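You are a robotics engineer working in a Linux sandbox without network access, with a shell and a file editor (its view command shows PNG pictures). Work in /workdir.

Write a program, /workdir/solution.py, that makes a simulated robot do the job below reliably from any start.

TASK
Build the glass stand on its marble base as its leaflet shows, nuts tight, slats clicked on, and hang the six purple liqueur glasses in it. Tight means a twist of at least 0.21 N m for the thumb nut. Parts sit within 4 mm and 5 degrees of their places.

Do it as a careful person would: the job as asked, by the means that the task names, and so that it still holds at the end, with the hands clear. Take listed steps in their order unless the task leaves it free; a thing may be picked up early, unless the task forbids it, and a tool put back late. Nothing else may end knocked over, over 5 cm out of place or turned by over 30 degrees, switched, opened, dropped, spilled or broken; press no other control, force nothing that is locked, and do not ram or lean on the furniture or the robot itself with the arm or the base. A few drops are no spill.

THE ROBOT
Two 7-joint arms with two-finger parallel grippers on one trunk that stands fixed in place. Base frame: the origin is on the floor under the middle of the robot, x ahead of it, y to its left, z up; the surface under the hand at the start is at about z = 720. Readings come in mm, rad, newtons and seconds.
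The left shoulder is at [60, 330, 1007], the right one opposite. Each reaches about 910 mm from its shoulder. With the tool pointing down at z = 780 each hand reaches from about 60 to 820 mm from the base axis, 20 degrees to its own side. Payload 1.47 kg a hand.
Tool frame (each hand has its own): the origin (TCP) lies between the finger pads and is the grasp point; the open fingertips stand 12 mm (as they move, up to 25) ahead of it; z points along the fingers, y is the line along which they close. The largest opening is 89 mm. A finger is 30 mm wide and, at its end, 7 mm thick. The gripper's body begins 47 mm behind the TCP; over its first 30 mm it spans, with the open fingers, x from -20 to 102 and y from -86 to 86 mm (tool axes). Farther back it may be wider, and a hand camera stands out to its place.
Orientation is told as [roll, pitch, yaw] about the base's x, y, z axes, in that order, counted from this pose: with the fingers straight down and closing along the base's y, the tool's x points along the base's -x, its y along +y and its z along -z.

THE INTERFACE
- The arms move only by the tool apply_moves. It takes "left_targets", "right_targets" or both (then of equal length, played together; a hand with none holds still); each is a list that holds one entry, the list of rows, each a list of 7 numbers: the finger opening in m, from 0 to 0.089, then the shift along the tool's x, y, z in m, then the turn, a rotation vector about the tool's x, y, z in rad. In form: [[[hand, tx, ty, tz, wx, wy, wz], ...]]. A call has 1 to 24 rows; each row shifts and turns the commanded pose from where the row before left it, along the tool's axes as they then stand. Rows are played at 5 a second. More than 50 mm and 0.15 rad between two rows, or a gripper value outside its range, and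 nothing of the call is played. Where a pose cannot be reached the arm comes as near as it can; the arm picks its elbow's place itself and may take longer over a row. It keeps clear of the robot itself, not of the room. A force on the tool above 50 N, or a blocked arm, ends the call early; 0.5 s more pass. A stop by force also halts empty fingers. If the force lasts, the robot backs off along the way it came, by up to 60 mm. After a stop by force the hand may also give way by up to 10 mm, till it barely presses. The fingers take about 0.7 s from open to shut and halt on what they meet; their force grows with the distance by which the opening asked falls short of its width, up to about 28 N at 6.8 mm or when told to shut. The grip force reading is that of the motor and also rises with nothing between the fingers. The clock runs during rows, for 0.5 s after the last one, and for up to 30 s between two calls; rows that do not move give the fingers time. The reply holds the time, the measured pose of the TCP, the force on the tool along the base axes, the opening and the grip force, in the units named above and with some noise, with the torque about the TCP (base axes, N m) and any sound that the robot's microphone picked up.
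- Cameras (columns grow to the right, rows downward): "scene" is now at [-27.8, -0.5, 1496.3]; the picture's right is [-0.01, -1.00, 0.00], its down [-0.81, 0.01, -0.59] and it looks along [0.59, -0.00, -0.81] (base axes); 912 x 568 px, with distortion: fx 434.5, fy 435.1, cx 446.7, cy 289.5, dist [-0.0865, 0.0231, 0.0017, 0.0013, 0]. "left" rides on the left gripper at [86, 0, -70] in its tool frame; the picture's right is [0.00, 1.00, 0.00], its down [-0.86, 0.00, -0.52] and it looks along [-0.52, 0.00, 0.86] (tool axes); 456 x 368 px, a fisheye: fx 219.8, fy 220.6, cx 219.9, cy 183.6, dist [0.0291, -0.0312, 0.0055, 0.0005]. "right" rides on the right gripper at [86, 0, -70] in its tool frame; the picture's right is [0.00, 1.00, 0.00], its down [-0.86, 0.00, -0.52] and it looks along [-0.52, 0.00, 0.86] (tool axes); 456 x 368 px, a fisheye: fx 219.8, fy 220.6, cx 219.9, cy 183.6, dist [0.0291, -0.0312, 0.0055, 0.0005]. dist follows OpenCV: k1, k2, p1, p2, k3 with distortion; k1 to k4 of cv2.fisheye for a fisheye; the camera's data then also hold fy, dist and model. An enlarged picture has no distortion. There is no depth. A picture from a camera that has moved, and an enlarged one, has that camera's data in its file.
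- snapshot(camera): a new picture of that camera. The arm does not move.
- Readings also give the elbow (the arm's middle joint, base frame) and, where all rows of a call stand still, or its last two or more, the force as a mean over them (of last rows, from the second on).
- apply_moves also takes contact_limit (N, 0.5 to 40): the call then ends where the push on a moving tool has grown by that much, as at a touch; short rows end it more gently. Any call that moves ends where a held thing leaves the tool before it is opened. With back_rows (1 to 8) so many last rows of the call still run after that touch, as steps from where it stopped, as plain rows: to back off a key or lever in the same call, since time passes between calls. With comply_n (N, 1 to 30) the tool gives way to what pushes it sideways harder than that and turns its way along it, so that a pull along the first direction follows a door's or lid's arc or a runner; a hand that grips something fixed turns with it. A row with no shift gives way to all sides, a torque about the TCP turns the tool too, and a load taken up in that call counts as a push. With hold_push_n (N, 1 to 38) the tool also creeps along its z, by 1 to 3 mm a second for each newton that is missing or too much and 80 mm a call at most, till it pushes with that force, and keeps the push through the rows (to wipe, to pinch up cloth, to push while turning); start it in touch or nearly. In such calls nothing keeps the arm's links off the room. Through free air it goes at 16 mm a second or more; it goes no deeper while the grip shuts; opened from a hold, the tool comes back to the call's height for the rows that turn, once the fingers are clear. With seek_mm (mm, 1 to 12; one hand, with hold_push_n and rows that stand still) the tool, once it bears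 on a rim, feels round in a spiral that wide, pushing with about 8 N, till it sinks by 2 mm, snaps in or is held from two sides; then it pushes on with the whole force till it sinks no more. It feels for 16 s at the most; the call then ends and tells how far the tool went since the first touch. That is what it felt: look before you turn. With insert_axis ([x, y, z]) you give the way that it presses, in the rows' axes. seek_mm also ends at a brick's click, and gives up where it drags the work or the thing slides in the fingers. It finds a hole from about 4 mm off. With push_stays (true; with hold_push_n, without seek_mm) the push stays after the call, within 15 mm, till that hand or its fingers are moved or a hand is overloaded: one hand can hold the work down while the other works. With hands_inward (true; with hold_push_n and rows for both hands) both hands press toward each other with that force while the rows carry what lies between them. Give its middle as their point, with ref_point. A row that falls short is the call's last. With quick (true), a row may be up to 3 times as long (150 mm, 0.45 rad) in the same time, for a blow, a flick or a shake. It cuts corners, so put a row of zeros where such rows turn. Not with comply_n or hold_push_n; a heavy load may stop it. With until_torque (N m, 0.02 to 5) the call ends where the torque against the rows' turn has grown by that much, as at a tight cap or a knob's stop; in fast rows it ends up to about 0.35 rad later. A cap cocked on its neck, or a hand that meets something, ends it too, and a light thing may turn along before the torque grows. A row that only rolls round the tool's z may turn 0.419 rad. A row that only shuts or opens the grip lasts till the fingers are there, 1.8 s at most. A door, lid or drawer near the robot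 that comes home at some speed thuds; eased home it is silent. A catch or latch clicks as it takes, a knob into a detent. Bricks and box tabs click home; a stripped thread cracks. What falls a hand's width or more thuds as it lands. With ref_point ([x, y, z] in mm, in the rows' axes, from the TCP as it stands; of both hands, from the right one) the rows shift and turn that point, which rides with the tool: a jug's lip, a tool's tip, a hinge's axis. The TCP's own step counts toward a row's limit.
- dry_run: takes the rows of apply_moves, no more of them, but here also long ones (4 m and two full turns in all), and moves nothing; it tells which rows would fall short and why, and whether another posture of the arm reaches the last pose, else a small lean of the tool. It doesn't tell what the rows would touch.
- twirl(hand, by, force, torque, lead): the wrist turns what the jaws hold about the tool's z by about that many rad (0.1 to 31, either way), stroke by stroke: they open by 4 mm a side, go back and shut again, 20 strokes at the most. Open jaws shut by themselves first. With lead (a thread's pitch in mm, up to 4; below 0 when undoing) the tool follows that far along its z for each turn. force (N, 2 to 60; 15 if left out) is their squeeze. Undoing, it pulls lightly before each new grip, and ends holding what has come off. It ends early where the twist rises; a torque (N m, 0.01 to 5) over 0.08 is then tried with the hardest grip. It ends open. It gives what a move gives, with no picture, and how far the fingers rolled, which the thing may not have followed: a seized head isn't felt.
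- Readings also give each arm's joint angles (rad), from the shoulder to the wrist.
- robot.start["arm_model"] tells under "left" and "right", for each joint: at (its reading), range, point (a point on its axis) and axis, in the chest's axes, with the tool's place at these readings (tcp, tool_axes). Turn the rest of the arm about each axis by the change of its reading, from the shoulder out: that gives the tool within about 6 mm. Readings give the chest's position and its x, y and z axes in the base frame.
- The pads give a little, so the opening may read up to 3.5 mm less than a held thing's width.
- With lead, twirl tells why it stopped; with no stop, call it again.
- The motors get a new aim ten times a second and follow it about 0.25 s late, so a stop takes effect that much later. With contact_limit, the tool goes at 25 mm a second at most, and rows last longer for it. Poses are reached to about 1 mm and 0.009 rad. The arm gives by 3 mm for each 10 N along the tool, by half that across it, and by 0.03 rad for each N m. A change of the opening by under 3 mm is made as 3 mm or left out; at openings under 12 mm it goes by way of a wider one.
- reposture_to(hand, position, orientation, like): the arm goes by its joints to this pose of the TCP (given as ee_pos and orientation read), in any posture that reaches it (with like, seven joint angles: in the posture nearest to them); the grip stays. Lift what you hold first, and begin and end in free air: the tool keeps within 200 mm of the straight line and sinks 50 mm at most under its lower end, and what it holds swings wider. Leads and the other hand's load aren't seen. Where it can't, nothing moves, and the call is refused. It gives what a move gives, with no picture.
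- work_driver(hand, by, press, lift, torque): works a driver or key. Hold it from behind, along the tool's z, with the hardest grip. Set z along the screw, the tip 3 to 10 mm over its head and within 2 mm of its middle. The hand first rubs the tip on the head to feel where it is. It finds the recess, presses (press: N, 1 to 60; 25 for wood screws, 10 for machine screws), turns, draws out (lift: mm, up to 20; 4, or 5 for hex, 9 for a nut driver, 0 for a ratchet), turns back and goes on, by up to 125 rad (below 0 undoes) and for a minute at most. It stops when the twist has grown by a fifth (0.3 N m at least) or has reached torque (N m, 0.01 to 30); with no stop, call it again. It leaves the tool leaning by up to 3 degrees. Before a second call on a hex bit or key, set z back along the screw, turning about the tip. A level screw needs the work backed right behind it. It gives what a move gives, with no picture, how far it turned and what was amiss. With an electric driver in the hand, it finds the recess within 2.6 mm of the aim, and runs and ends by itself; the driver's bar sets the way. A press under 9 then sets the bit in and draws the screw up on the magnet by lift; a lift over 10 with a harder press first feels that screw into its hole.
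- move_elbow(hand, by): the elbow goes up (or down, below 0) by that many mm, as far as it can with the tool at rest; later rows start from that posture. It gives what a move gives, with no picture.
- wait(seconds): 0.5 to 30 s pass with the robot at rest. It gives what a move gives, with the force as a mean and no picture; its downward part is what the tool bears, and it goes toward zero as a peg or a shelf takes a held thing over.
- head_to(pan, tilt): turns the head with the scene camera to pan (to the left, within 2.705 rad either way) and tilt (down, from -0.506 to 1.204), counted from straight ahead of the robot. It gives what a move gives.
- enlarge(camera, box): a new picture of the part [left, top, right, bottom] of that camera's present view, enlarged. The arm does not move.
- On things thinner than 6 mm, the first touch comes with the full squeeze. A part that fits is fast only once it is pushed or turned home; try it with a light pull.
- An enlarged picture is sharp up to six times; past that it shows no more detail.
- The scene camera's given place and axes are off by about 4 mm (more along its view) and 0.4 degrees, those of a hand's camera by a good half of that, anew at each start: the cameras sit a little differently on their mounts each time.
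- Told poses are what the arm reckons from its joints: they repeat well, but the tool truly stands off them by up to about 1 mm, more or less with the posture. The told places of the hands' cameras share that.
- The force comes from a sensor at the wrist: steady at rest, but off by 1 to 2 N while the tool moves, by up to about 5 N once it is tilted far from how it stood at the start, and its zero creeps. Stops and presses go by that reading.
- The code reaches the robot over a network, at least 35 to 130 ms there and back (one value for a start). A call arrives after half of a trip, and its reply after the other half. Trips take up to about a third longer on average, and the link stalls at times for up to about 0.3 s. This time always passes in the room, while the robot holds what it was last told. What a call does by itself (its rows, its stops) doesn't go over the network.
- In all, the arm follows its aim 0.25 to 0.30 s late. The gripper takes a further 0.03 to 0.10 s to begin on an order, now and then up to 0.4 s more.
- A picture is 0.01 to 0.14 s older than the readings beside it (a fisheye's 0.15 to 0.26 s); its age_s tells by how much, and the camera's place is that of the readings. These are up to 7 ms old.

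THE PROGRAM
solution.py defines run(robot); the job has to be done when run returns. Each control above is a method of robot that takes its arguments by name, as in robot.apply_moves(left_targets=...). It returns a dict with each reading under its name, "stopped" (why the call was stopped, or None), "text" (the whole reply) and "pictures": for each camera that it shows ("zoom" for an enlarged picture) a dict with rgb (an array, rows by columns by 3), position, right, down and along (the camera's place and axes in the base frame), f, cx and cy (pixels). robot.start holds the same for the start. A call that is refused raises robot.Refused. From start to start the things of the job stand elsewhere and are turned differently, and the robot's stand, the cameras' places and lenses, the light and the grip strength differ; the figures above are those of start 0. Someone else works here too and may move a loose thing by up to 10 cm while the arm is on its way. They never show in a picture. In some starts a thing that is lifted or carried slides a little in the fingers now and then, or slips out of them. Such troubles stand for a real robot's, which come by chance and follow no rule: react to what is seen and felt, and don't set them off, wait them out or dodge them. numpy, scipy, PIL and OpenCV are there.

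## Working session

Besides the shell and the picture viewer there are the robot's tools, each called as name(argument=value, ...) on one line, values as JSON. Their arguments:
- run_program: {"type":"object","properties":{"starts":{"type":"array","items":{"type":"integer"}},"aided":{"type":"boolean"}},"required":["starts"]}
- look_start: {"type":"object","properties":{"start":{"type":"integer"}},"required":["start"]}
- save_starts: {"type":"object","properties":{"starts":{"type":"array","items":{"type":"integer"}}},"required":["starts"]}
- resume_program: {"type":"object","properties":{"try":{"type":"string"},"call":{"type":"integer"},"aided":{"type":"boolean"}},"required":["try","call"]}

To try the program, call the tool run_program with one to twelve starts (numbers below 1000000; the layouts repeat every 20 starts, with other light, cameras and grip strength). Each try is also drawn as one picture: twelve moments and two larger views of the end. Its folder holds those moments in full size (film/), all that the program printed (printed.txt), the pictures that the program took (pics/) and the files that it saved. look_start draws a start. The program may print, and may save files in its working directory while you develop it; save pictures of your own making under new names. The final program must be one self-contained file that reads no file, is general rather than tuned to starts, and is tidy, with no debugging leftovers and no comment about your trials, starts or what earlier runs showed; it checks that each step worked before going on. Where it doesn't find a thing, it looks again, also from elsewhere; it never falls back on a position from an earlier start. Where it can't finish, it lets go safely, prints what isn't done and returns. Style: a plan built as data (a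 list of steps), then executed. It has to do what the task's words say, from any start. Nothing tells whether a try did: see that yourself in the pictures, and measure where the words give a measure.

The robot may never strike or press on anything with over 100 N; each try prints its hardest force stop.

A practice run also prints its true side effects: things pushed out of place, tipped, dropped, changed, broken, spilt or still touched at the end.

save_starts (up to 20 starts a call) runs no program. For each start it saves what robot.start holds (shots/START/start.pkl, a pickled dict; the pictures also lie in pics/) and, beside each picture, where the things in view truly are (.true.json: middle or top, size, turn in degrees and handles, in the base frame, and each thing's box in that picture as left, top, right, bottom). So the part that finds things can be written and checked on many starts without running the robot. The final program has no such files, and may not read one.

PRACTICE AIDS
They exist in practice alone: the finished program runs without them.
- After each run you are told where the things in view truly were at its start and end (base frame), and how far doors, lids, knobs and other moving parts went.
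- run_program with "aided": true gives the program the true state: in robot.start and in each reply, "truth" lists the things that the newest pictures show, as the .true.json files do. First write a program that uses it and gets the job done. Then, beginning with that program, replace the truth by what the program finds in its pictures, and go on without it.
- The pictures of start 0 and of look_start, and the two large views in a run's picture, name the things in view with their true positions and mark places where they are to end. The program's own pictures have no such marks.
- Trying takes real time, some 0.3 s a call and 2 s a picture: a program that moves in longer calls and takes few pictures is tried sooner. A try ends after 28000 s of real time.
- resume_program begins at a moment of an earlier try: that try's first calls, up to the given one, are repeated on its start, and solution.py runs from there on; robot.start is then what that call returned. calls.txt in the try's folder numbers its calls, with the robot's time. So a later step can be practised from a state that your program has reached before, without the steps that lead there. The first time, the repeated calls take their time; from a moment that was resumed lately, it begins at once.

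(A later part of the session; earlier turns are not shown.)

```bash
cd /workdir; cat src/a_geometry.py src/b_vision.py
```

```text
"""Builds the glass stand on its marble base and hangs the six liqueur glasses in it.

Lengths are in mm and angles in rad. A pose is a 4 x 4 matrix in the robot's base frame. A part's own frame
has its origin in the middle of its underside; the stand's frame lies on the table, with x along the beam.
"""
from copy import copy
from dataclasses import dataclass
from functools import cached_property
from itertools import islice, product

import cv2
import numpy as np
from scipy import ndimage
from scipy.spatial.transform import Rotation

# The kit, and where the leaflet puts its parts in the stand's frame.
TABLE = 720.0
SLAB_SIZE, SLAB_TOP, SOCKET_TOP = (280.0, 140.0), 20.0, 40.0
POST_X, POST_LENGTH, STUD_LENGTH = 118.0, 112.0, 31.0
BEAM_HEIGHT, TENON_HEIGHT, TENON_X = 18.0, 14.0, (78.0, 26.0, -26.0, -78.0)
NUT_HEIGHT, THREAD_PITCH = 16.0, 1.25
SLAT_LENGTH, SLAT_PLATE, SLAT_HEIGHT = 136.0, 7.0, 21.0
GLASS_HEIGHT, GLASS_X, GLASS_Y, GLASS_Z = 109.6, (52.0, 0.0, -52.0), 48.0, 50.8
POST_TOP = SLAB_TOP + POST_LENGTH
BEAM_TOP = POST_TOP + BEAM_HEIGHT


class Trouble(Exception):
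    """A step did not work out."""


# ---------------------------------------------------------------------------------------------- poses

def frame(x=0.0, y=0.0, z=0.0, yaw=0.0):
    c, s = np.cos(yaw), np.sin(yaw)
    return np.array([[c, -s, 0, x], [s, c, 0, y], [0, 0, 1, z], [0, 0, 0, 1.0]])


def pose_of(axes, position):
    pose = np.eye(4)
    pose[:3, :3], pose[:3, 3] = axes, position
    return pose


def turn(vector):
    return Rotation.from_rotvec(vector).as_matrix()


def turn_between(a, b):
    """The rotation vector, in base axes, that takes pose a's axes to pose b's."""
    return Rotation.from_matrix(b[:3, :3] @ a[:3, :3].T).as_rotvec()


def inverse(pose):
    return np.linalg.inv(pose)


def carry(pose, points):
    return np.asarray(points, float) @ pose[:3, :3].T + pose[:3, 3]


def nudged(pose, step, pivot=(0, 0, 0)):
    """The pose shifted by step[:3] and turned by step[3:], in base axes, about its own point `pivot`."""
    point, spin = carry(pose, pivot), turn(step[3:6])
    return pose_of(spin @ pose[:3, :3], point + spin @ (pose[:3, 3] - point) + step[:3])


def shifted(pose, x=0.0, y=0.0, z=0.0):
    return frame(x, y, z) @ pose


def heading(pose):
    """The yaw of a part or of a tool, read from its y axis."""
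    return np.arctan2(-pose[0, 1], pose[1, 1])


def lean(pose):
    return np.arccos(min(1.0, abs(pose[2, 2])))


def wrap(angle, period=2 * np.pi):
    return (angle + period / 2) % period - period / 2


def apart(a, b):
    return np.linalg.norm(a[:2, 3] - b[:2, 3])


def distance(a, b):
    return np.linalg.norm(a[:3, 3] - b[:3, 3])


def ramp(value, zero, one):
    return np.clip((value - zero) / (one - zero), 0, 1)


# --------------------------------------------------------------------------------------------- shapes

def rectangle(length, width, x=0.0, y=0.0):
    return np.array([[1, -1], [1, 1], [-1, 1], [-1, -1]]) * [length / 2, width / 2] + [x, y]


def circle(diameter, x=0.0, corners=24, phase=0.0):
    angles = (np.arange(corners) + phase) * 2 * np.pi / corners
    return np.c_[np.cos(angles), np.sin(angles)] * diameter / 2 + [x, 0]


def chamfered(length, width, cut):
    corners = zip(rectangle(length, width - 2 * cut), rectangle(length - 2 * cut, width), (-1, 1, -1, 1))
    return np.array([point for *pair, order in corners for point in pair[::order]])


def rounded(length, width, radius):
    arcs = circle(2 * radius, corners=16)[np.arange(17) % 16]
    middles = rectangle(length - 2 * radius, width - 2 * radius)[[1, 2, 3, 0]]
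    return np.vstack([middle + arcs[4 * i:4 * i + 5] for i, middle in enumerate(middles)])


class Shape:
    """A body as points along its edges, to match with pictures, and as convex solids, which hide things.

    Each point has the normals of the two faces that meet there. A soft edge shows only as an outline.
    """

    def __init__(self):
        self.points, self.tangents, self.faces = np.zeros((0, 3)), np.zeros((0, 3)), np.zeros((0, 2, 3))
        self.soft, self.solids = np.zeros(0, bool), []

    def edge(self, a, b, faces, soft=False):
        a, b = np.array(a, float), np.array(b, float)
        length = np.linalg.norm(b - a)
        count = max(1, int(length))
        self.points = np.r_[self.points, a + np.outer((np.arange(count) + 0.5) / count, b - a)]
        self.tangents = np.r_[self.tangents, [(b - a) / length] * count]
        self.faces = np.r_[self.faces, [faces] * count]
        self.soft = np.r_[self.soft, [soft] * count]

    def prism(self, outline, low, high, top_outline=None, soft=(), hidden=(), bevel=0.0):
        """Adds an upright prism or frustum; `soft` and `hidden` name its "top", "side" or "bottom" edges."""
        under = np.c_[outline, np.full(len(outline), low)]
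        over = np.c_[outline if top_outline is None else top_outline, np.full(len(outline), high)]
        normals = np.cross(np.roll(under, -1, 0) - under, over - under)
        normals /= np.linalg.norm(normals, axis=1, keepdims=True)
        for i in range(len(outline)):
            edges = {"top": (over[i - 1], over[i], [[0, 0, 1], normals[i - 1]]),
                     "side": (under[i], over[i], [normals[i], normals[i - 1]]),
                     "bottom": (under[i - 1], under[i], [[0, 0, -1], normals[i - 1]])}
            for name, (a, b, faces) in edges.items():
                inwards = np.sum(faces, axis=0) * bevel / 2 * (name != "side")
                if name not in hidden:
                    self.edge(a - inwards, b - inwards, faces, name in soft)
        self.solids.append((np.r_[normals, [[0, 0, 1], [0, 0, -1]]], np.r_[(normals * under).sum(1), high, -low]))
        return self

    def lathe(self, profile, corners=24):
        """Adds a round body, given as (height, diameter) pairs, that shows only as an outline."""
        bands = [np.tile([0.0, 0.0, -1.0], (corners, 1))]
        for (low, under), (high, over) in zip(profile, profile[1:]):
            self.prism(circle(under, 0, corners), low, high, circle(over, 0, corners), ("side",), ("top", "bottom"))
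            bands.append(self.solids[-1][0][:corners])
        for (z, diameter), below, above in zip(profile, bands, bands[1:] + [-bands[0]]):
            ring = at_heights(circle(diameter, 0, corners), z)
            for i in range(corners):
                self.edge(ring[i - 1], ring[i], [below[i - 1], above[i - 1]], True)
        return self

    def add(self, other, pose):
        axes = pose[:3, :3].T
        self.points = np.r_[self.points, carry(pose, other.points)]
        self.tangents, self.faces = np.r_[self.tangents, other.tangents @ axes], np.r_[self.faces, other.faces @ axes]
        self.soft = np.r_[self.soft, other.soft]
        self.solids += other.solids_at(pose)
        return self

    def hole(self, outline, z):
        for a, b in zip(outline, np.roll(outline, -1, 0)):
            self.edge([*a, z], [*b, z], [[0, 0, 1], [0, 0, 1]])
        return self

    def solids_at(self, pose, margin=0.0):
        turned = [(normals @ pose[:3, :3].T, offsets) for normals, offsets in self.solids]
        return [(normals, offsets + normals @ pose[:3, 3] + margin) for normals, offsets in turned]

    @cached_property
    def cloud(self):
        """The edge points thinned to one in each 4 mm cube, for clearance checks."""
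        return self.points[np.unique(np.round(self.points / 4), axis=0, return_index=True)[1]]

    @cached_property
    def middle(self):
        return (self.points.min(0) + self.points.max(0)) / 2


def base_shape():
    shape = Shape().prism(rectangle(*SLAB_SIZE), 2, SLAB_TOP, hidden=("bottom", "side"), bevel=1.2)
    for x in (POST_X, -POST_X):
        shape.prism(rectangle(31.6, 31.6, x), SLAB_TOP, SOCKET_TOP).hole(rectangle(25.1, 25.1, x), SOCKET_TOP)
    return shape


def stud_shape(low):
    tip = POST_LENGTH + STUD_LENGTH
    shape = Shape().prism(circle(7.8), low, tip - 1.5, soft=("side",), hidden=("top", "bottom"))
    return shape.prism(circle(7.8), tip - 1.5, tip, circle(5.8), hidden=("side", "bottom"))


def post_shape():
    return stud_shape(POST_LENGTH).prism(chamfered(23.6, 23.6, 0.8), 0, POST_LENGTH, soft=("side",), bevel=1.2)


def beam_shape():
    shape = Shape().prism(rectangle(266.0, 24.0), 0, BEAM_HEIGHT)
    for x in TENON_X:
        shape.prism(rectangle(16.6, 7.4, x), BEAM_HEIGHT, BEAM_HEIGHT + TENON_HEIGHT)
    return shape.hole(circle(9.55, POST_X), BEAM_HEIGHT).hole(circle(9.55, -POST_X), BEAM_HEIGHT)


def nut_shape():
    shape = Shape().prism(circle(29.1, corners=12, phase=0.5), 6, NUT_HEIGHT, soft=("side",))
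    return shape.hole(circle(8.6), NUT_HEIGHT)


def slat_shape():
    shape = Shape().prism(rounded(38.0, SLAT_LENGTH, 8.8), 0, SLAT_PLATE, soft=("side",))
    return shape.prism(rectangle(38.0, 23.7), SLAT_PLATE, SLAT_HEIGHT).hole(rectangle(18.9, 8.9), SLAT_HEIGHT)


def glass_shape():
    """A glass, upside down."""
    bowl = [(0, 34.8), (10, 35.0), (20, 35.5), (30, 33.5), (40, 27.3), (47, 19.0), (53, 8.0)]
    return Shape().lathe([(107.9, 35.6), (GLASS_HEIGHT, 35.0)], corners=48).lathe(bowl + [(59, 5.2), (100, 5.2)])


def finger_shape():
    """The outline of the open fingertips as a hand's camera sees it, in the tool frame."""
    shape, faces = Shape(), [[1, 0, 0]] * 2
    for side in (1, -1):
        for a, b in (((12, 44.45, 10.3), (-10, 44.45, 10.3)), ((-13.5, 44.45, 6), (-13.5, 44.45, -9)),
                     ((16.5, 46.5, 9.3), (16.5, 50.5, 9.3))):
            shape.edge(np.multiply(a, (1, side, 1)), np.multiply(b, (1, side, 1)), faces)
    return shape


def at_heights(outline, *heights):
    return np.array([[x, y, z] for z in heights for x, y in outline], float)


def lattice(xs, ys):
    return [(x, y) for x in xs for y in ys]


@dataclass(eq=False)
class Kind:
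    """A kind of part: its shape, how it is spotted and how it is held."""
    name: str
    count: int
    shape: Shape
    period: float          # the yaw after which it looks the same
    yaws: int              # so many yaws are tried within that period
    probes: list           # (colour, weight, points); a negative weight means "not this colour"
    sure: float = 0.55     # a find counts from this score on
    grips: tuple = ()      # (width, pose of the point between the fingertips); the first is the one to build with

    @cached_property
    def height(self):
        return self.shape.points[:, 2].max()

    @cached_property
    def radius(self):
        return np.linalg.norm(self.shape.cloud[:, :2], axis=1).max()


BASE = Kind("base", 1, base_shape(), np.pi, 90, [
    ("brass", 1, at_heights(np.r_[rectangle(28, 28, POST_X), rectangle(28, 28, -POST_X)], 38)),
    ("marble", 1, at_heights(lattice((-130, -65, 0, 65, 130), (-60, -30, 30, 60)), 20)),
    ("marble", -0.5, at_heights(lattice((-100, -30, 30, 100), (-82, 82)), 20))])
POST = Kind("post", 2, post_shape(), np.pi / 2, 1, [
    ("walnut", 1, at_heights(circle(17, corners=4), 10, 35, 60, 85, 108)),
    ("brass", 1, at_heights([(0, 0)], 120, 126, 132, 138)),
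    ("walnut", -0.3, at_heights(circle(44, corners=8), 112))], grips=((24, frame(z=85)),))
BEAM = Kind("beam", 1, beam_shape(), np.pi, 120, [
    ("walnut", 1, at_heights(lattice(np.linspace(-128, 128, 9), (-7, 7)), 18)),
    ("walnut", -0.5, at_heights(lattice((-125, -60, 0, 60, 125), (-22, 22)), 10)),
    ("walnut", -0.3, at_heights(lattice((-142, 142), (0,)), 10)),
    ("dark", 0.3, at_heights(lattice((-POST_X, POST_X), (0,)), 18))],
    grips=((24, frame(z=4)), (24, frame(z=12.8)), (7.4, frame(TENON_X[1], 0, 23.5))))
NUT = Kind("nut", 2, nut_shape(), np.pi / 6, 1, [
    ("brass", 1, at_heights(circle(21, corners=10), 16)),
    ("brass", -0.7, at_heights(circle(42, corners=10), 12))], sure=0.5, grips=((28, frame(z=6)),))
SLAT = Kind("slat", 4, slat_shape(), np.pi, 36, [
    ("beech", 1, at_heights(lattice((-13, 13), (-60, -42, -24, 24, 42, 60)), 7)),
    ("beech", -0.5, at_heights(lattice((-27, 27), (-55, -30, 30, 55)), 4)),
    ("beech", -0.3, at_heights(lattice((-8, 8), (-76, 76)), 4)),
    ("dark", 0.5, at_heights(lattice((-5, 0, 5), (0,)), 21))],
    grips=((24, frame(z=8)), (38, frame(z=3, yaw=np.pi / 2))))
GLASS = Kind("glass", 6, glass_shape(), np.pi / 12, 1, [
    ("purple", 1, at_heights(circle(29, corners=12), 109)),
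    ("purple", 0.7, at_heights(circle(16, corners=4), 15, 35)),
    ("purple", -0.5, at_heights(circle(44, corners=12), 109))], sure=0.4, grips=((36, frame(z=99)),))
KINDS = (POST, BEAM, NUT, SLAT, GLASS)
STUD = Kind("stud", 2, stud_shape(POST_LENGTH + BEAM_HEIGHT + 1), np.pi / 12, 1, [])


@dataclass(eq=False)
class Part:
    kind: Kind
    pose: np.ndarray
    quality: float = 1.0

    @property
    def cloud(self):
        return carry(self.pose, self.kind.shape.cloud)

    def solids(self, margin=0.0):
        return self.kind.shape.solids_at(self.pose, margin)

    def within(self, pose):
        """The part, given in a frame that has this pose."""
        return Part(self.kind, pose @ self.pose, self.quality)


def joined(parts):
    shape = Shape()
    for part in parts:
        shape.add(part.kind.shape, part.pose)
    return shape


def fingertip(opening):
    """How far the fingertips stand ahead of the TCP at this opening."""
    return float(np.interp(opening, (0, 12, 24, 36, 50, 70, 89), (24, 24.9, 24.8, 24.2, 22.8, 18.5, 12)))


def hand_boxes(opening):
    """The gripper as boxes (low corner, high corner) in the tool frame; each reaches back to the wrist."""
    tip, half = fingertip(opening), opening / 2
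    knuckle = np.interp(opening, (0, 24, 44, 89), (52, 63, 72, 87))
    boxes = [((-32, -54, -250), (32, 54, -46)), ((-40, -54, -250), (40, 54, -80)),
             ((-62, -25, -250), (0, 25, -83)), ((0, -16, -250), (105, 16, -64))]
    for low, high, depth, wide in ((half, half + 7, tip, 15), (half, half + 13, tip - 10, 15),
                                   (half, half + 20, tip - 38, 19), (half, half + 34, tip - 50, 19),
                                   (half, knuckle, tip - 60, 9)):
        boxes += [((-wide, low, -250), (wide, high, depth)), ((-wide, -high, -250), (wide, -low, depth))]
    return np.array(boxes, float)


def box_solid(pose, low, high):
    normals = np.r_[pose[:3, :3].T, -pose[:3, :3].T]
    return normals, np.r_[high, -np.asarray(low)] + normals @ pose[:3, 3]


def gap(points, solids):
    """About how far the points keep from the convex solids; below 0 where one is inside."""
    if not len(points):
        return np.inf
    return min(((points @ normals.T - offsets).max(1).min() for normals, offsets in solids), default=np.inf)


def behind(points, eye, solids):
    """Which points have one of the convex solids between themselves and the eye."""
    hidden, rays = np.zeros(len(points), bool), eye - points
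    for normals, offsets in solids:
        rate = rays @ normals.T
        cross = (offsets - points @ normals.T) / np.where(np.abs(rate) < 1e-9, 1e-9, rate)
        hidden |= np.where(rate < 0, cross, 0).max(1) < np.where(rate < 0, 1, cross).min(1)
< truncated lines 366-399 >
...local = carry(inverse(told), points)
        radius = np.hypot(local[:, 0], local[:, 1]) + 1e-9
        angle = np.minimum(np.arctan2(radius, local[:, 2]), 1.4)
        spread = angle if self.lens["model"] == "fisheye" else np.tan(angle)
        return local[:, :2] * (spread / radius)[:, None] * self.lens["f"] + [self.lens["cx"], self.lens["cy"]]

    def enlarge(self, told, points, blockers=()):
        """An enlarged view that takes in the points, as far as the camera can."""
        pixels = np.clip(self.pixels(told, points), 0, self.size)
        middle = (pixels.min(0) + pixels.max(0)) / 2
        half = np.clip(np.ptp(pixels, axis=0) * 0.54 + 6, 32, self.size / 2 - 2)
        middle = np.clip(middle, half + 1, self.size - half - 1)
        box = [float(value) for value in np.r_[middle - half, middle + half]]
        return View(self.robot.enlarge(camera=self.name, box=box)["pictures"]["zoom"], self, blockers)


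class View:
    """An enlarged picture, with the solids known to block parts of it."""

    def __init__(self, picture, camera, blockers=()):
        self.rgb, self.camera, self.blockers = picture["rgb"], camera, list(blockers)
        self.told, self.focal = camera_pose(picture), picture["f"]
        self.centre = np.array([picture["cx"], picture["cy"]])
        self.size = np.array(self.rgb.shape[1::-1])
        self.lab = cv2.cvtColor(self.rgb.astype(np.float32) / 255, cv2.COLOR_RGB2Lab)

    @property
    def pose(self):
        return self.told @ self.camera.correction

    def past(self, parts, margin=1.0):
        """The same view, with these parts among what blocks it."""
        view = copy(self)
        view.blockers = self.blockers + [solid for part in parts for solid in part.solids(margin)]
        return view

    def project(self, points, pose=None):
        pose = self.pose if pose is None else pose
        local = (points - pose[:3, 3]) @ pose[:3, :3]
        return local[..., :2] / np.maximum(local[..., 2:], 1.0) * self.focal + self.centre

    def shows(self, points, border=4):
        pixels = self.project(points)
        inside = ((pixels > border) & (pixels < self.size - border)).all(-1)
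        return inside & ~behind(points, self.pose[:3, 3], self.blockers)

    def scale(self, point):
        """Pixels to a millimetre at this point."""
        return self.focal / max(1.0, (point - self.pose[:3, 3]) @ self.pose[:3, 2])

    @cached_property
    def colours(self):
        """For each material, how much each pixel looks like it, from 0 to 1."""
        red, yellow = np.moveaxis(chroma(self.rgb) - self.camera.tint.astype(np.float32), -1, 0)
        hue, strength = np.degrees(np.arctan2(red, yellow)), np.hypot(red, yellow)
        light = cv2.GaussianBlur(self.lab[..., 0], (0, 0), 0.9)
        pale = (strength < 0.15) & (light > 30)
        shade = light / (np.median(light[pale]) if pale.mean() > 0.02 else 65.0)
        brightest = cv2.dilate(light, np.ones((25, 25), np.uint8))
        contrast = cv2.morphologyEx(light, cv2.MORPH_GRADIENT, np.ones((5, 5), np.uint8)) / (light + 20)
        return {
            "brass": ramp(yellow, 0.12, 0.28) * ramp(hue, 27, 20) * ramp(hue, -30, -20),
            "beech": (ramp(red, 0.02, 0.06) * ramp(hue, 12, 20) * ramp(yellow, -0.12, -0.07)
                      * ramp(shade - 0.25 * ramp(hue, 48, 70), 0.55, 0.72)),
            "walnut": (ramp(red, 0.025, 0.07) * ramp(hue, 24, 34) * ramp(yellow, -0.2, -0.13)
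                       * ramp(shade - 0.15 * ramp(hue, 55, 80), 0.95, 0.78)),
            "purple": ramp(yellow, -0.13, -0.23) * ramp(red, -0.02, 0.05) * ramp(hue, 115, 130),
            "marble": ramp(yellow, -0.04, -0.09) * ramp(strength, 0.3, 0.22) * ramp(shade, 0.5, 0.7),
            "table": ((strength < 0.11) & (shade > 0.35) | (light > 93)) & (contrast < 0.06),
            "dark": ramp(light / (brightest + 1), 0.7, 0.45)}

    def colour_at(self, colour, points):
        """The likeness to that material at points given as a 2D array of places; NaN outside the picture."""
        pixels = self.project(points).astype(np.float32)
        return cv2.remap(self.colours[colour].astype(np.float32), pixels[..., 0], pixels[..., 1],
                         cv2.INTER_LINEAR, borderMode=cv2.BORDER_CONSTANT, borderValue=np.nan)

    def bare_top(self, points, seeds):
        """Which of the points show plain table that stretches, with no edge between, to some of the seeds."""
        regions = ndimage.label(ndimage.binary_opening(self.colours["table"], iterations=2))[0]
        u, v = np.moveaxis(np.round(self.project(points)).clip(-1, self.size).astype(int) + 1, -1, 0)
        regions = np.pad(regions, 1)[v, u]
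        return (regions > 0) & (np.bincount(regions[seeds], minlength=regions.max() + 1) > 10)[regions]


def spot(view, kind, middle, radius, floor=TABLE, cell=2.5):
    """Poses within `radius` of `middle` at which the colours suit an upright part, best first."""
    pad = int(max(np.linalg.norm(points[:, :2], axis=1).max() for _, _, points in kind.probes) / cell) + 2
    half = int(radius / cell)
    steps = np.arange(-half - pad, half + pad + 1) * cell
    xs, ys = np.meshgrid(middle[0] + steps, middle[1] + steps, indexing="ij")
    layers = {(colour, z): np.nan_to_num(view.colour_at(colour, np.stack([xs, ys, 0 * xs + floor + z], -1)), nan=0.45)
              for colour, _, points in kind.probes for z in set(points[:, 2])}
    span = 2 * half + 1
    best, best_yaw = np.full((span, span), -1.0), np.zeros((span, span))
    for yaw in np.arange(kind.yaws) * kind.period / kind.yaws:
        score = np.zeros((span, span), np.float32)
        for colour, weight, points in kind.probes:
            cells = np.round(carry(frame(yaw=yaw), points)[:, :2] / cell).astype(int) + pad
            for (i, j), z in zip(cells, points[:, 2]):
                score += layers[colour, z][i:i + span, j:j + span] * (weight / len(points))
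        best_yaw[score > best] = yaw
        best = np.maximum(best, score)
    best = cv2.GaussianBlur(best, (0, 0), 0.7) / sum(weight for _, weight, _ in kind.probes if weight > 0)
    peaks = np.argwhere((best == ndimage.maximum_filter(best, 7)) & (best > 0.45))
    poses = (frame(xs[i + pad, j + pad], ys[i + pad, j + pad], floor, best_yaw[i, j])
             for i, j in sorted(peaks, key=lambda peak: -best[tuple(peak)])[:60])
    return list(islice((pose for pose in poses if in_sight(view, kind, pose)), 2 * kind.count + 3))


def in_sight(view, kind, pose):
    points = np.vstack([points for _, weight, points in kind.probes if weight > 0])
    return view.shows(carry(pose, points)).mean() > 0.8


def match_edges(view, shape, pose, eye, reach):
    """For the shape's visible edge points: the point, the normal in the picture, the edge found, its strength."""
    local_eye = carry(inverse(pose), eye[:3, 3])
    facing = np.einsum("ijk,ik->ij", shape.faces, local_eye - shape.points) > 0
    chosen = np.flatnonzero(np.where(shape.soft, facing[:, 0] ^ facing[:, 1], facing.any(1)))
    chosen = chosen[view.shows(carry(pose, shape.points[chosen]), 6)]
    chosen = chosen[::1 + len(chosen) // 700]
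    chosen = chosen[~behind(shape.points[chosen], local_eye, shape.solids_at(np.eye(4), -0.7))]
    points = shape.points[chosen]
    pixels = view.project(carry(pose, points), eye)
    along = view.project(carry(pose, points + shape.tangents[chosen]), eye) - pixels
    length = np.linalg.norm(along, axis=1)
    keep = length > 0.3 * view.scale(carry(pose, shape.middle))
    points, pixels, along = points[keep], pixels[keep], along[keep] / length[keep, None]
    normals = along[:, ::-1] * [1, -1]
    if not len(points):
        return points, normals, pixels, np.zeros(0)
    offsets = np.arange(-int(reach) - 3.0, int(reach) + 4.0)
    profile = 0
    for side in (-2.0, 0.0, 2.0):
        grid = (pixels[:, None] + normals[:, None] * offsets[:, None] + side * along[:, None]).astype(np.float32)
        profile = profile + cv2.remap(view.lab, grid[..., 0], grid[..., 1], cv2.INTER_LINEAR,
                                      borderMode=cv2.BORDER_REPLICATE) / 3
    slope = np.sqrt((ndimage.gaussian_filter1d(profile, 1.0, axis=1, order=1) ** 2 * [1, 3, 3]).sum(2))
    peak = (slope >= np.roll(slope, 1, 1)) & (slope >= np.roll(slope, -1, 1)) & (np.abs(offsets) <= reach)
    merit = np.sqrt(slope) * peak * np.exp(-0.5 * (offsets / reach) ** 2)
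    rows, best = np.arange(len(points)), np.clip(merit.argmax(1), 1, len(offsets) - 2)
    before, at, after = slope[rows, best - 1], slope[rows, best], slope[rows, best + 1]
    offset = offsets[best] + np.clip(0.5 * (before - after) / np.minimum(before - 2 * at + after, -1e-6), -0.5, 0.5)
    return points, normals, pixels + normals * offset[:, None], ramp(at, 0.4, 1.6) * (merit.max(1) > 0)


@dataclass
class Fit:
    pose: np.ndarray
    quality: float       # the share of the visible edge points that lie on an edge of the picture


def fit(shape, pose, views, freedom, search=3.0, axes=np.eye(3), pivot=None, camera_freedom=None):
    """Moves the shape till its edges lie on those in the views.

    `freedom` is the spread expected of its shift and of its turn about `pivot`, along `axes`; `search` is how far,
    in mm, edges are first looked for. With `camera_freedom`, the correction of the views' camera is fitted too.
    """
    spread = np.r_[freedom, np.zeros(6) if camera_freedom is None else camera_freedom].astype(float)
    free, pivot = np.flatnonzero(spread), shape.middle if pivot is None else pivot
    scales = [view.scale(carry(pose, shape.middle)) for view in views]
    least = [max(2.0, 0.4 * scale) for scale in scales]

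    def unpack(values):
        step = np.zeros(12)
        step[free] = values * spread[free]
        return nudged(pose, np.r_[axes @ step[:3], axes @ step[3:6]], pivot), nudged(np.eye(4), step[6:])

    def misses(values, matches):
        moved, change = unpack(values)
        return np.concatenate([((view.project(carry(moved, points), view.pose @ change) - found) * normals).sum(1)
                               for view, (points, normals, found, _) in zip(views, matches)])

    values = np.zeros(len(free))
    for share in (1.0, 0.7, 0.45, 0.25, 0.12, 0.0):
        moved, change = unpack(values)
        reaches = [max(low, share * search * scale) for low, scale in zip(least, scales)]
        matches = [match_edges(view, shape, moved, view.pose @ change, reach) for view, reach in zip(views, reaches)]
        strength = np.concatenate([match[3] for match in matches])
        counts = np.array([len(match[3]) for match in matches])
        reach, say = np.repeat(reaches, counts), np.repeat(np.minimum(1, 150 / (counts + 1)), counts)
        if len(strength) < 12:
            return Fit(pose, 0.0)
        miss = misses(values, matches)
        slopes = np.array([misses(values + 0.01 * unit, matches) - miss for unit in np.eye(len(free))]).T / 0.01
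        step = np.zeros(len(free))
        for _ in range(4):
            weight = say * strength / (1 + ((miss + slopes @ step) / (0.4 * reach)) ** 2) / (1.0 + reach) ** 2
            step = np.linalg.solve(slopes.T @ (slopes * weight[:, None]) + np.eye(len(free)),
                                   -slopes.T @ (weight * miss) - values)
        values = values + step
    moved, change = unpack(values)
    if camera_freedom is not None:
        views[0].camera.correction = views[0].camera.correction @ change
    quality = (strength * ramp(np.abs(miss + slopes @ step), 0.75 * reach, 0.4 * reach)).mean()
    return Fit(moved, float(quality))


def best_fit(shape, guesses, *how):
    return max((fit(shape, guess, *how) for guess in guesses), key=lambda result: result.quality, default=Fit(None, 0))


def along_and_across(pose):
    hops = [frame(x) for x in (-22, -14, -8, -4, 4, 8, 14, 22)] + [frame(y=y) for y in (-9, -4, 4, 9)]
    return [pose @ hop for hop in hops + [frame(yaw=-0.06), frame(yaw=0.06)]]


def climb(shape, guesses, *how, beside=along_and_across):
    """The best fit, tried again from places beside it for as long as that improves it."""
    best = best_fit(shape, guesses, *how)
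    while 0 < best.quality < 0.9:
        again = best_fit(shape, beside(best.pose), *how)
        if again.quality < best.quality + 0.02:
            break
        best = again
    return best


def likeness(view, kind, pose):
    """How well the colours in the view suit the part at this pose, from 0 to 1."""
    score = total = 0.0
    for colour, weight, points in kind.probes:
        points = carry(pose, points)
        points = points[view.shows(points, 1)]
        if len(points):
            score += weight * view.colour_at(colour, points[None]).mean()
            total += max(weight, 0)
    return max(0.0, score / total) if total else 0.0


def find(view, kind, middle, radius, floor=TABLE):
    """The upright parts of this kind that the view shows near `middle`."""
    found = [refine(view, kind, guess) for guess in spot(view, kind, middle, radius, floor)]
    return distinct([part for part in found if part.quality > kind.sure])


def outline(view, kind, guess):
    """The fit of an upright part's edges near the guess."""
    search = climb if kind is BEAM else best_fit
    result = search(kind.shape, variants(kind, guess), [view], upright(kind, 4), 4)
    result = best_fit(kind.shape, variants(kind, result.pose, 0.2), [view], upright(kind, 2), 2)
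    loosely = fit(kind.shape, result.pose, [view], np.add(upright(kind, 1), (0, 0, 1, 0.004, 0.004, 0)), 1)
    return Fit(result.pose, max(result.quality, loosely.quality))


def refine(view, kind, guess):
    """The part as the view shows it near the guess, with a score for its edges and its colours."""
    result = outline(view, kind, guess)
    return Part(kind, result.pose, result.quality * np.sqrt(likeness(view, kind, result.pose)))


def gone(view, part):
    """Whether the view shows the part's place with neither its colours nor its edges there."""
    return (in_sight(view, part.kind, part.pose) and likeness(view, part.kind, part.pose) < 0.25
            and outline(view, part.kind, part.pose).quality < 0.6)


def distinct(parts):
    """The parts, surest first, without those that would take up the same room as a surer one."""
    kept = []
    for part in sorted(parts, key=lambda part: -part.quality):
        if all(gap(part.cloud, other.solids()) > 0.5 for other in kept):
            kept.append(part)
    return kept


def variants(kind, pose, share=1.0):
    """The pose at several yaws over a share of the period, for parts whose colours do not tell their yaw."""
    count = 1 if kind not in (POST, NUT) else 6 if kind is POST and share == 1 else 3
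    return [pose @ frame(yaw=share * wrap(kind.period * i / count, kind.period)) for i in range(count)]


def upright(kind, shift):
    """The freedom of a part that stands on something level."""
    return (shift, shift, 0, 0, 0, 0 if kind is GLASS else 0.15)
```

```bash
cd /workdir; sed -n 1,35p src/b_vision.py; cat src/c_arm.py src/d_bench.py
```

```text
# --------------------------------------------------------------------------------------------- vision

def chroma(rgb):
    """Redness and yellowness of each pixel, whatever its brightness."""
    logs = np.log(cv2.GaussianBlur(rgb.astype(np.float32), (0, 0), 0.9) + 4)
    return np.stack([logs[..., 0] - logs[..., 1], logs[..., 1] - logs[..., 2]], -1)


def camera_pose(picture):
    left, _, right = np.linalg.svd(np.array([picture["right"], picture["down"], picture["along"]], float).T)
    return pose_of(left @ right, picture["position"])


class Camera:
    """One camera: its lens, the colour it gives the table, and the error of its told place."""

    def __init__(self, robot, name):
        self.robot, self.name, self.lens = robot, name, robot.start["pictures"][name]
        self.correction = np.eye(4)
        self.size = np.array(self.lens["rgb"].shape[1::-1])
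        table = at_heights(lattice(range(300, 700, 6), range(-400, 400, 6)), TABLE)
        u, v = np.clip(self.pixels(camera_pose(self.lens), table), 0, self.size - 1).astype(int).T
        colours = chroma(self.lens["rgb"])[v, u][self.lens["rgb"][v, u, 1] > 70]
        self.tint = np.array([0.09, 0.15])
        for radius in (0.12, 0.08, 0.05, 0.05):
            near = colours[np.linalg.norm(colours - self.tint, axis=1) < radius]
            self.tint = np.median(near, axis=0) if len(near) else self.tint

    def pixels(self, told, points):
        """About where the points lie in the camera's whole picture; good enough for aiming."""
        local = carry(inverse(told), points)
        radius = np.hypot(local[:, 0], local[:, 1]) + 1e-9
        angle = np.minimum(np.arctan2(radius, local[:, 2]), 1.4)
        spread = angle if self.lens["model"] == "fisheye" else np.tan(angle)
        return local[:, :2] * (spread / radius)[:, None] * self.lens["f"] + [self.lens["cx"], self.lens["cy"]]
# ----------------------------------------------------------------------------------------------- arms

DOWN = np.diag([-1.0, 1.0, -1.0, 1.0])
REACH = 640.0


def tilt_of(tool):
    """The rotation vector that leans a tool from straight down to where it points."""
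    axis = np.cross([0, 0, -1], tool[:3, 2])
    return axis / (np.linalg.norm(axis) + 1e-12) * np.arccos(np.clip(-tool[2, 2], -1, 1))


def tool_at(position, yaw, tilt=(0, 0, 0)):
    return pose_of(turn(tilt) @ (frame(yaw=yaw) @ DOWN)[:3, :3], position)


class Arm:
    """One arm with its gripper and its camera."""

    def __init__(self, robot, name):
        self.robot, self.name, self.side = robot, name, 1 if name == "left" else -1
        self.read(robot.start)
        chest = pose_of(np.transpose(robot.start["chest axes"]), robot.start["chest position"])
        self.shoulder = carry(chest, (60, 330 * self.side, 0))
        self.rest = tool_at((330, 480 * self.side, 1030), 1.3 * self.side)
        self.camera = Camera(robot, name)
        self.mount = inverse(self.pose) @ camera_pose(self.camera.lens)
        self.opening = min(89.0, self.width)

    def read(self, reply):
        axes = Rotation.from_euler("xyz", reply[self.name + "_orientation"]).as_matrix()
        self.pose = pose_of(axes, reply[self.name + "_ee_pos"]) @ DOWN
        self.force, self.torque = (np.array(reply[self.name + key]) for key in ("_ft_force", "_wrist_torque"))
        self.width, self.joints = reply[self.name + "_grip_width"], reply[self.name + "_joint angles"]
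        self.stopped, self.text = reply.get("stopped"), reply.get("text", "")

    def stretch(self, tool):
        """How far the wrist is from the shoulder with the tool at this pose."""
        x, y, z = carry(inverse(tool), self.shoulder)
        return np.hypot(np.hypot(x, y) - 76, z + 247)

    def azimuth(self, position):
        return np.arctan2(position[1] - self.shoulder[1], position[0] - self.shoulder[0])

    def wrist(self, tool):
        """The wrist's roll from its end stop, from 0 to a full turn."""
        yaw = heading(nudged(tool, np.r_[0, 0, 0, -tilt_of(tool)]))
        return self.side * (yaw - self.azimuth(tool[:3, 3])) % (2 * np.pi)

    def reaches(self, tool):
        return self.stretch(tool) < REACH and 0.3 < self.wrist(tool) < 5.9

    def leaned(self, tool):
        """The pose, leaning outwards as much as it takes to be within reach."""
        outwards = self.azimuth(tool[:3, 3])
        step = 0.01 * np.array([0, 0, 0, np.sin(outwards), -np.cos(outwards), 0])
        for _ in range(100):
            if self.stretch(tool) < REACH:
                break
            tool = nudged(tool, step)
        return tool

    def line(self, start, goal, step=45.0):
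        """Poses along the straight way to the goal, rolling the wrist the way that its stops allow."""
        wrists = np.array([self.wrist(start), self.wrist(goal)])
        if np.linalg.norm(turn_between(start, goal)) < 0.3 and abs(wrists[1] - wrists[0]) > np.pi:
            wrists[1] = wrists[0] + wrap(wrists[1] - wrists[0])
        elif start is self.pose:
            wrists[0] = self.joints[6] + np.pi + wrap(wrists[0] - self.joints[6] - np.pi)
        ends = np.array([np.r_[tool[:3, 3], tilt_of(tool), wrist] for tool, wrist in zip((start, goal), wrists)])
        count = max(1, int(np.ceil(np.linalg.norm(ends[1, :3] - ends[0, :3]) / step)))
        while True:
            poses = [tool_at(row[:3], self.azimuth(row) + self.side * row[6], row[3:6])
                     for row in np.linspace(ends[0], ends[1], count + 1)]
            poses = [start] + [self.leaned(pose) for pose in poses[1:-1]] + [goal]
            if count > 90 or max(np.linalg.norm(turn_between(*pair)) for pair in zip(poses, poses[1:])) < 0.145:
                return poses[1:]
            count += 1 + count // 8

    def rows(self, poses):
        steps = [inverse(before) @ after for before, after in zip([self.pose] + poses, poses)]
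        return [[self.opening / 1000, *(step[:3, 3] / 1000).tolist(),
                 *Rotation.from_matrix(step[:3, :3]).as_rotvec().tolist()] for step in steps]

    def follow(self, poses, **options):
        """Plays the poses; False if the robot ended the move early."""
        rows = self.rows(poses)
        for first in range(0, len(rows), 24):
            self.read(self.robot.apply_moves(**{self.name + "_targets": [rows[first:first + 24]]}, **options))
            if self.stopped:
                return False
        return True

    def go(self, goal, step=45.0, **options):
        return self.follow(self.line(self.pose, goal, step), **options)

    def stay(self, rows=3, **options):
        return self.follow([self.pose] * rows, **options)

    def settle(self, goal, tolerance=0.45):
        """Goes to a pose near by, and corrects what the arm misses it by."""
        for _ in range(4):
            if distance(self.pose, goal) < tolerance and np.linalg.norm(turn_between(self.pose, goal)) < tolerance / 100:
                break
            self.follow(self.line(self.pose, goal, 15) + [goal])
        if distance(self.pose, goal) > 2.5:
            raise Trouble("the arm falls short of its aim")

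    def roll(self, angle, step, lead=0.0, **options):
        """Rolls the tool about its own axis, clockwise as seen from above, advancing by `lead` in each turn."""
        angles = np.linspace(0, angle, int(abs(angle) / step) + 2)[1:]
        return self.follow([self.pose @ frame(z=lead * part / (2 * np.pi), yaw=part) for part in angles], **options)

    def grip(self, opening):
        self.opening = float(np.clip(opening, 0, 89))
        self.stay(1)

    def unwind(self):
        """Takes the posture with the elbow straight over the arm, the tool staying where it is."""
        like = [-self.side * self.azimuth(self.pose[:3, 3]), 0, 0, self.joints[3], 0, *self.joints[5:]]
        angles = Rotation.from_matrix((self.pose @ DOWN)[:3, :3]).as_euler("xyz")
        self.read(self.robot.reposture_to(hand=self.name, position=self.pose[:3, 3].tolist(),
                                          orientation=angles.tolist(), like=[float(joint) for joint in like]))

    def calibrate(self):
        """Corrects the camera's told place by where it sees the open fingers, against changing backgrounds."""
        fingers, views = finger_shape(), []
        self.grip(89)
        for _ in range(4):
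            views.append(self.look(carry(self.pose, fingers.points * (1.5, 1.2, 1.5))))
            views[-1].told, views[-1].blockers = inverse(self.pose) @ views[-1].told, []
            self.camera.correction = np.eye(4)
            for search in (5, 1.5):
                result = fit(fingers, np.eye(4), views[-2:], [0] * 6, search, camera_freedom=(3, 3, 5, 0, 0, 0.003))
            if len(views) > 1 and result.quality > 0.75:
                return
            self.roll(self.side * np.sign(self.wrist(self.pose) - np.pi) * 0.6, 0.2)
        self.camera.correction = np.eye(4)
        raise Trouble(f"the {self.name} camera does not make out its fingers")

    def look(self, points):
        """An enlarged view of the points from where the hand is, once it has come to rest."""
        self.stay(1)
        boxes = [(low - 1.5, high + 1.5) for low, high in hand_boxes(self.width)[4:]] + [((-32, -54, -250), (32, 54, -49))]
        hand = [box_solid(self.pose, low, high) for low, high in boxes]
        return self.camera.enlarge(self.pose @ self.mount, points, hand)


# ------------------------------------------------------------------------------------------ the bench

FOUNDATION = Part(BASE, frame())
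CELL = 5.0
GRID = np.stack(np.meshgrid(np.arange(150, 1000, CELL), np.arange(-700, 700, CELL), TABLE, indexing="ij"), -1)[:, :, 0]
PLAY = 9.0             # the fingers open by this much more than a part is wide
LEAST_ROOM = 3.0       # between the hand and anything that it is not to touch
LEAFLET_SLOPE = 0.5    # the leaflets behind the work lean back by at least this much for each mm of height


def cells(points):
    index = np.round((np.asarray(points)[..., :2] - GRID[0, 0, :2]) / CELL).astype(int)
    return tuple(np.moveaxis(np.clip(index, 0, np.array(GRID.shape[:2]) - 1), -1, 0))


def footprint(points):
    """The cells of the table that lie under the points' convex hull."""
    hull = cv2.convexHull(np.transpose(cells(points))[:, ::-1].astype(np.int32))
    return cv2.fillConvexPoly(np.zeros(GRID.shape[:2], np.uint8), hull, 1) > 0


def distance_to(mask):
    return ndimage.distance_transform_edt(~mask) * CELL


def around(position, radius, low=TABLE, high=TABLE):
    return at_heights(circle(2 * radius) + position[:2], low, high)


@dataclass(eq=False)
class Grasp:
    """One way to hold a part, with the room that it leaves and the loose part that is nearest to the hand."""
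    arm: Arm
    part: Part
    tool: np.ndarray
    width: float
    play: float
    room: float
    nearest: Part

    @property
    def cost(self):
        blocked = 0 if self.room >= LEAST_ROOM else 20 if self.nearest else 60
        tight = 3 * ramp(self.room, 15, LEAST_ROOM) + 0.3 * (PLAY - self.play)
        return blocked + tight + 4 * lean(self.tool) + strain(self.arm, self.tool)


def strain(arm, tool):
    """How ill a pose suits an arm: best is near by, with the camera on the robot's side."""
    return arm.stretch(tool) / 300 + 0.25 * abs(arm.wrist(tool) - 0.8)


def building_grip(kind):
    """The tool's pose in the frame of a part that it holds for building."""
    width, tips = kind.grips[0]
    return tips @ frame(z=fingertip(width)) @ DOWN


def alike(part):
    """The poses in which the part would look just the same."""
    return [part.pose @ frame(yaw=yaw) for yaw in np.arange(0, 2 * np.pi - 0.01, part.kind.period)]


class Bench:
    """What is known of the table: the stand as far as it is built, the loose parts and where the top is bare."""

    def __init__(self):
        self.stand = None
        self.built = [FOUNDATION]
        self.loose, self.mistaken = [], []
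        self.bumps = []        # tool poses on the way to which the hand touched something
        self.bare, self.depth = np.zeros(GRID.shape[:2], bool), 0.0

    def standing(self, but=()):
        return [part.within(self.stand) for part in self.built if part not in but]

    def locate(self, view, guesses=(), rough=False):
        """Takes the stand's pose from the view, if it shows near one of the guesses or where it was."""
        shape, freedom = joined(self.built), (4, 4, 4 * rough, 0.005 * rough, 0.005 * rough, 0.03)
        result = climb(shape, [*guesses] + [self.stand] * (self.stand is not None), [view], freedom, 4)
        if result.quality < 0.5:
            return False
        before = 0.0 if self.stand is None else heading(self.stand)
        self.stand = frame(*result.pose[:2, 3], TABLE, before + wrap(heading(result.pose) - before, np.pi))
        return True

    def update(self, view, middle, radius):
        """Brings the loose parts and the bare top up to date with what the view shows."""
        view, stand = view.past(self.standing()), self.standing()
        wanted = [kind for kind in KINDS if sum(part.kind is kind for part in self.built) < kind.count]
        seen = [part for kind in wanted for part in find(view, kind, middle, radius)]
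        seen = [part for part in distinct(seen) if gap(part.cloud, stand[0].solids()) > -2 and not self.known_false(part)]
        kept = [part for part in self.loose if part.kind in wanted
                and not any(new.kind is part.kind and apart(new.pose, part.pose) < 22 for new in seen)
                and not gone(view, part)]
        self.loose = seen + kept
        under = distance_to(np.any([footprint(part.cloud) for part in stand[:1] + self.loose], axis=0)) < 15
        self.bare = ndimage.binary_closing(self.bare | under | view.bare_top(GRID, under), np.ones((3, 3)))
        self.depth = max(self.depth, stand[0].cloud[:, 0].max() + 10)

    def known_false(self, part):
        return sum(other.kind is part.kind and apart(other.pose, part.pose) < 15 for other in self.mistaken) > 1

    def room_meter(self, but=()):
        """A function that tells how far the hand keeps from all else, and which loose part is nearest."""
        parts = [(part, part.cloud, part.solids()) for part in self.standing() + self.loose if part not in but]
        backs = ndimage.grey_closing(np.where(self.bare, GRID[..., 0], self.depth).max(0), 15) + CELL
        backs = ndimage.minimum_filter(backs, 13)

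        def room(tool, opening):
            if any(distance(tool, bump) < 15 and np.linalg.norm(turn_between(tool, bump)) < 0.3 for bump in self.bumps):
                return 0.0, None
            boxes = hand_boxes(opening)
            corners = carry(tool, [(x, y, high[2]) for low, high in boxes for x, y in product(*zip(low[:2], high[:2]))])
            heights = corners[:, 2] - TABLE
            gaps = [((backs[cells(corners)[1]] + LEAFLET_SLOPE * heights - corners[:, 0]).min(), None),
                    (heights.min() * 8, None)]
            for part, cloud, solids in parts:
                if apart(part.pose, tool) < part.kind.radius + 160:
                    local = carry(inverse(tool), cloud)[:, None]
                    outside = np.maximum(np.maximum(boxes[:, 0] - local, local - boxes[:, 1]), 0)
                    least = min(np.sqrt((outside ** 2).sum(2).min()), gap(corners, solids))
                    gaps.append((least, part if part in self.loose else None))
            fixed = min(least for least, part in gaps if part is None)
            return (fixed, None) if fixed < LEAST_ROOM else min(gaps, key=lambda entry: entry[0])

        return room

    def grasps(self, part, arms, to_build):
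        """The ways in which these arms can take the part, best first: to build with it, or just to move it."""
        room, found = self.room_meter([part]), []
        grips, pitches = (part.kind.grips[:1], [0]) if to_build else (part.kind.grips, np.linspace(-0.6, 0.6, 9))
        for (width, tips), pitch, pose in product(grips, pitches, alike(part)):
            tip = pose @ tips @ frame(z=15 * abs(np.sin(pitch))) @ DOWN @ pose_of(turn([0, pitch, 0]), 0)
            tool = tip @ frame(z=-fingertip(width))
            able = [arm for arm in arms if arm.reaches(tool) and arm.reaches(shifted(tool, z=30))]
            for play in (PLAY, PLAY - 4) if able else ():
                space = room(tool, width + play)
                found += [Grasp(arm, part, tool, width, play, *space) for arm in able]
                if space[0] > 2 * LEAST_ROOM:
                    break
        return sorted(found, key=lambda grasp: grasp.cost)

    def free_places(self, kind, near, keep_off):
        """Poses at which a part could be put down, out of the way of the work; roomy and near ones first."""
        lanes = carry(self.stand, at_heights(rectangle(190, 250), 0))
        taken = ~self.bare | keep_off | footprint(self.standing()[0].cloud) | footprint(lanes)
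        for part in self.loose:
            taken |= footprint(part.cloud)
        space = distance_to(taken)
        spots = GRID[::2, ::2][space[::2, ::2] > 15]
        spots = spots[np.argsort(np.linalg.norm(spots[:, :2] - near[:2], axis=1))]
        yaws = np.arange(0, kind.period, np.pi / 6) if kind.period > 2 else [0]
        for margin, position, yaw in product((30, 18, 8), spots, yaws):
            pose = frame(*position, yaw)
            if space[cells(position)] > margin + 10 and space[cells(carry(pose, kind.shape.cloud))].min() > margin:
                yield Part(kind, pose)
```

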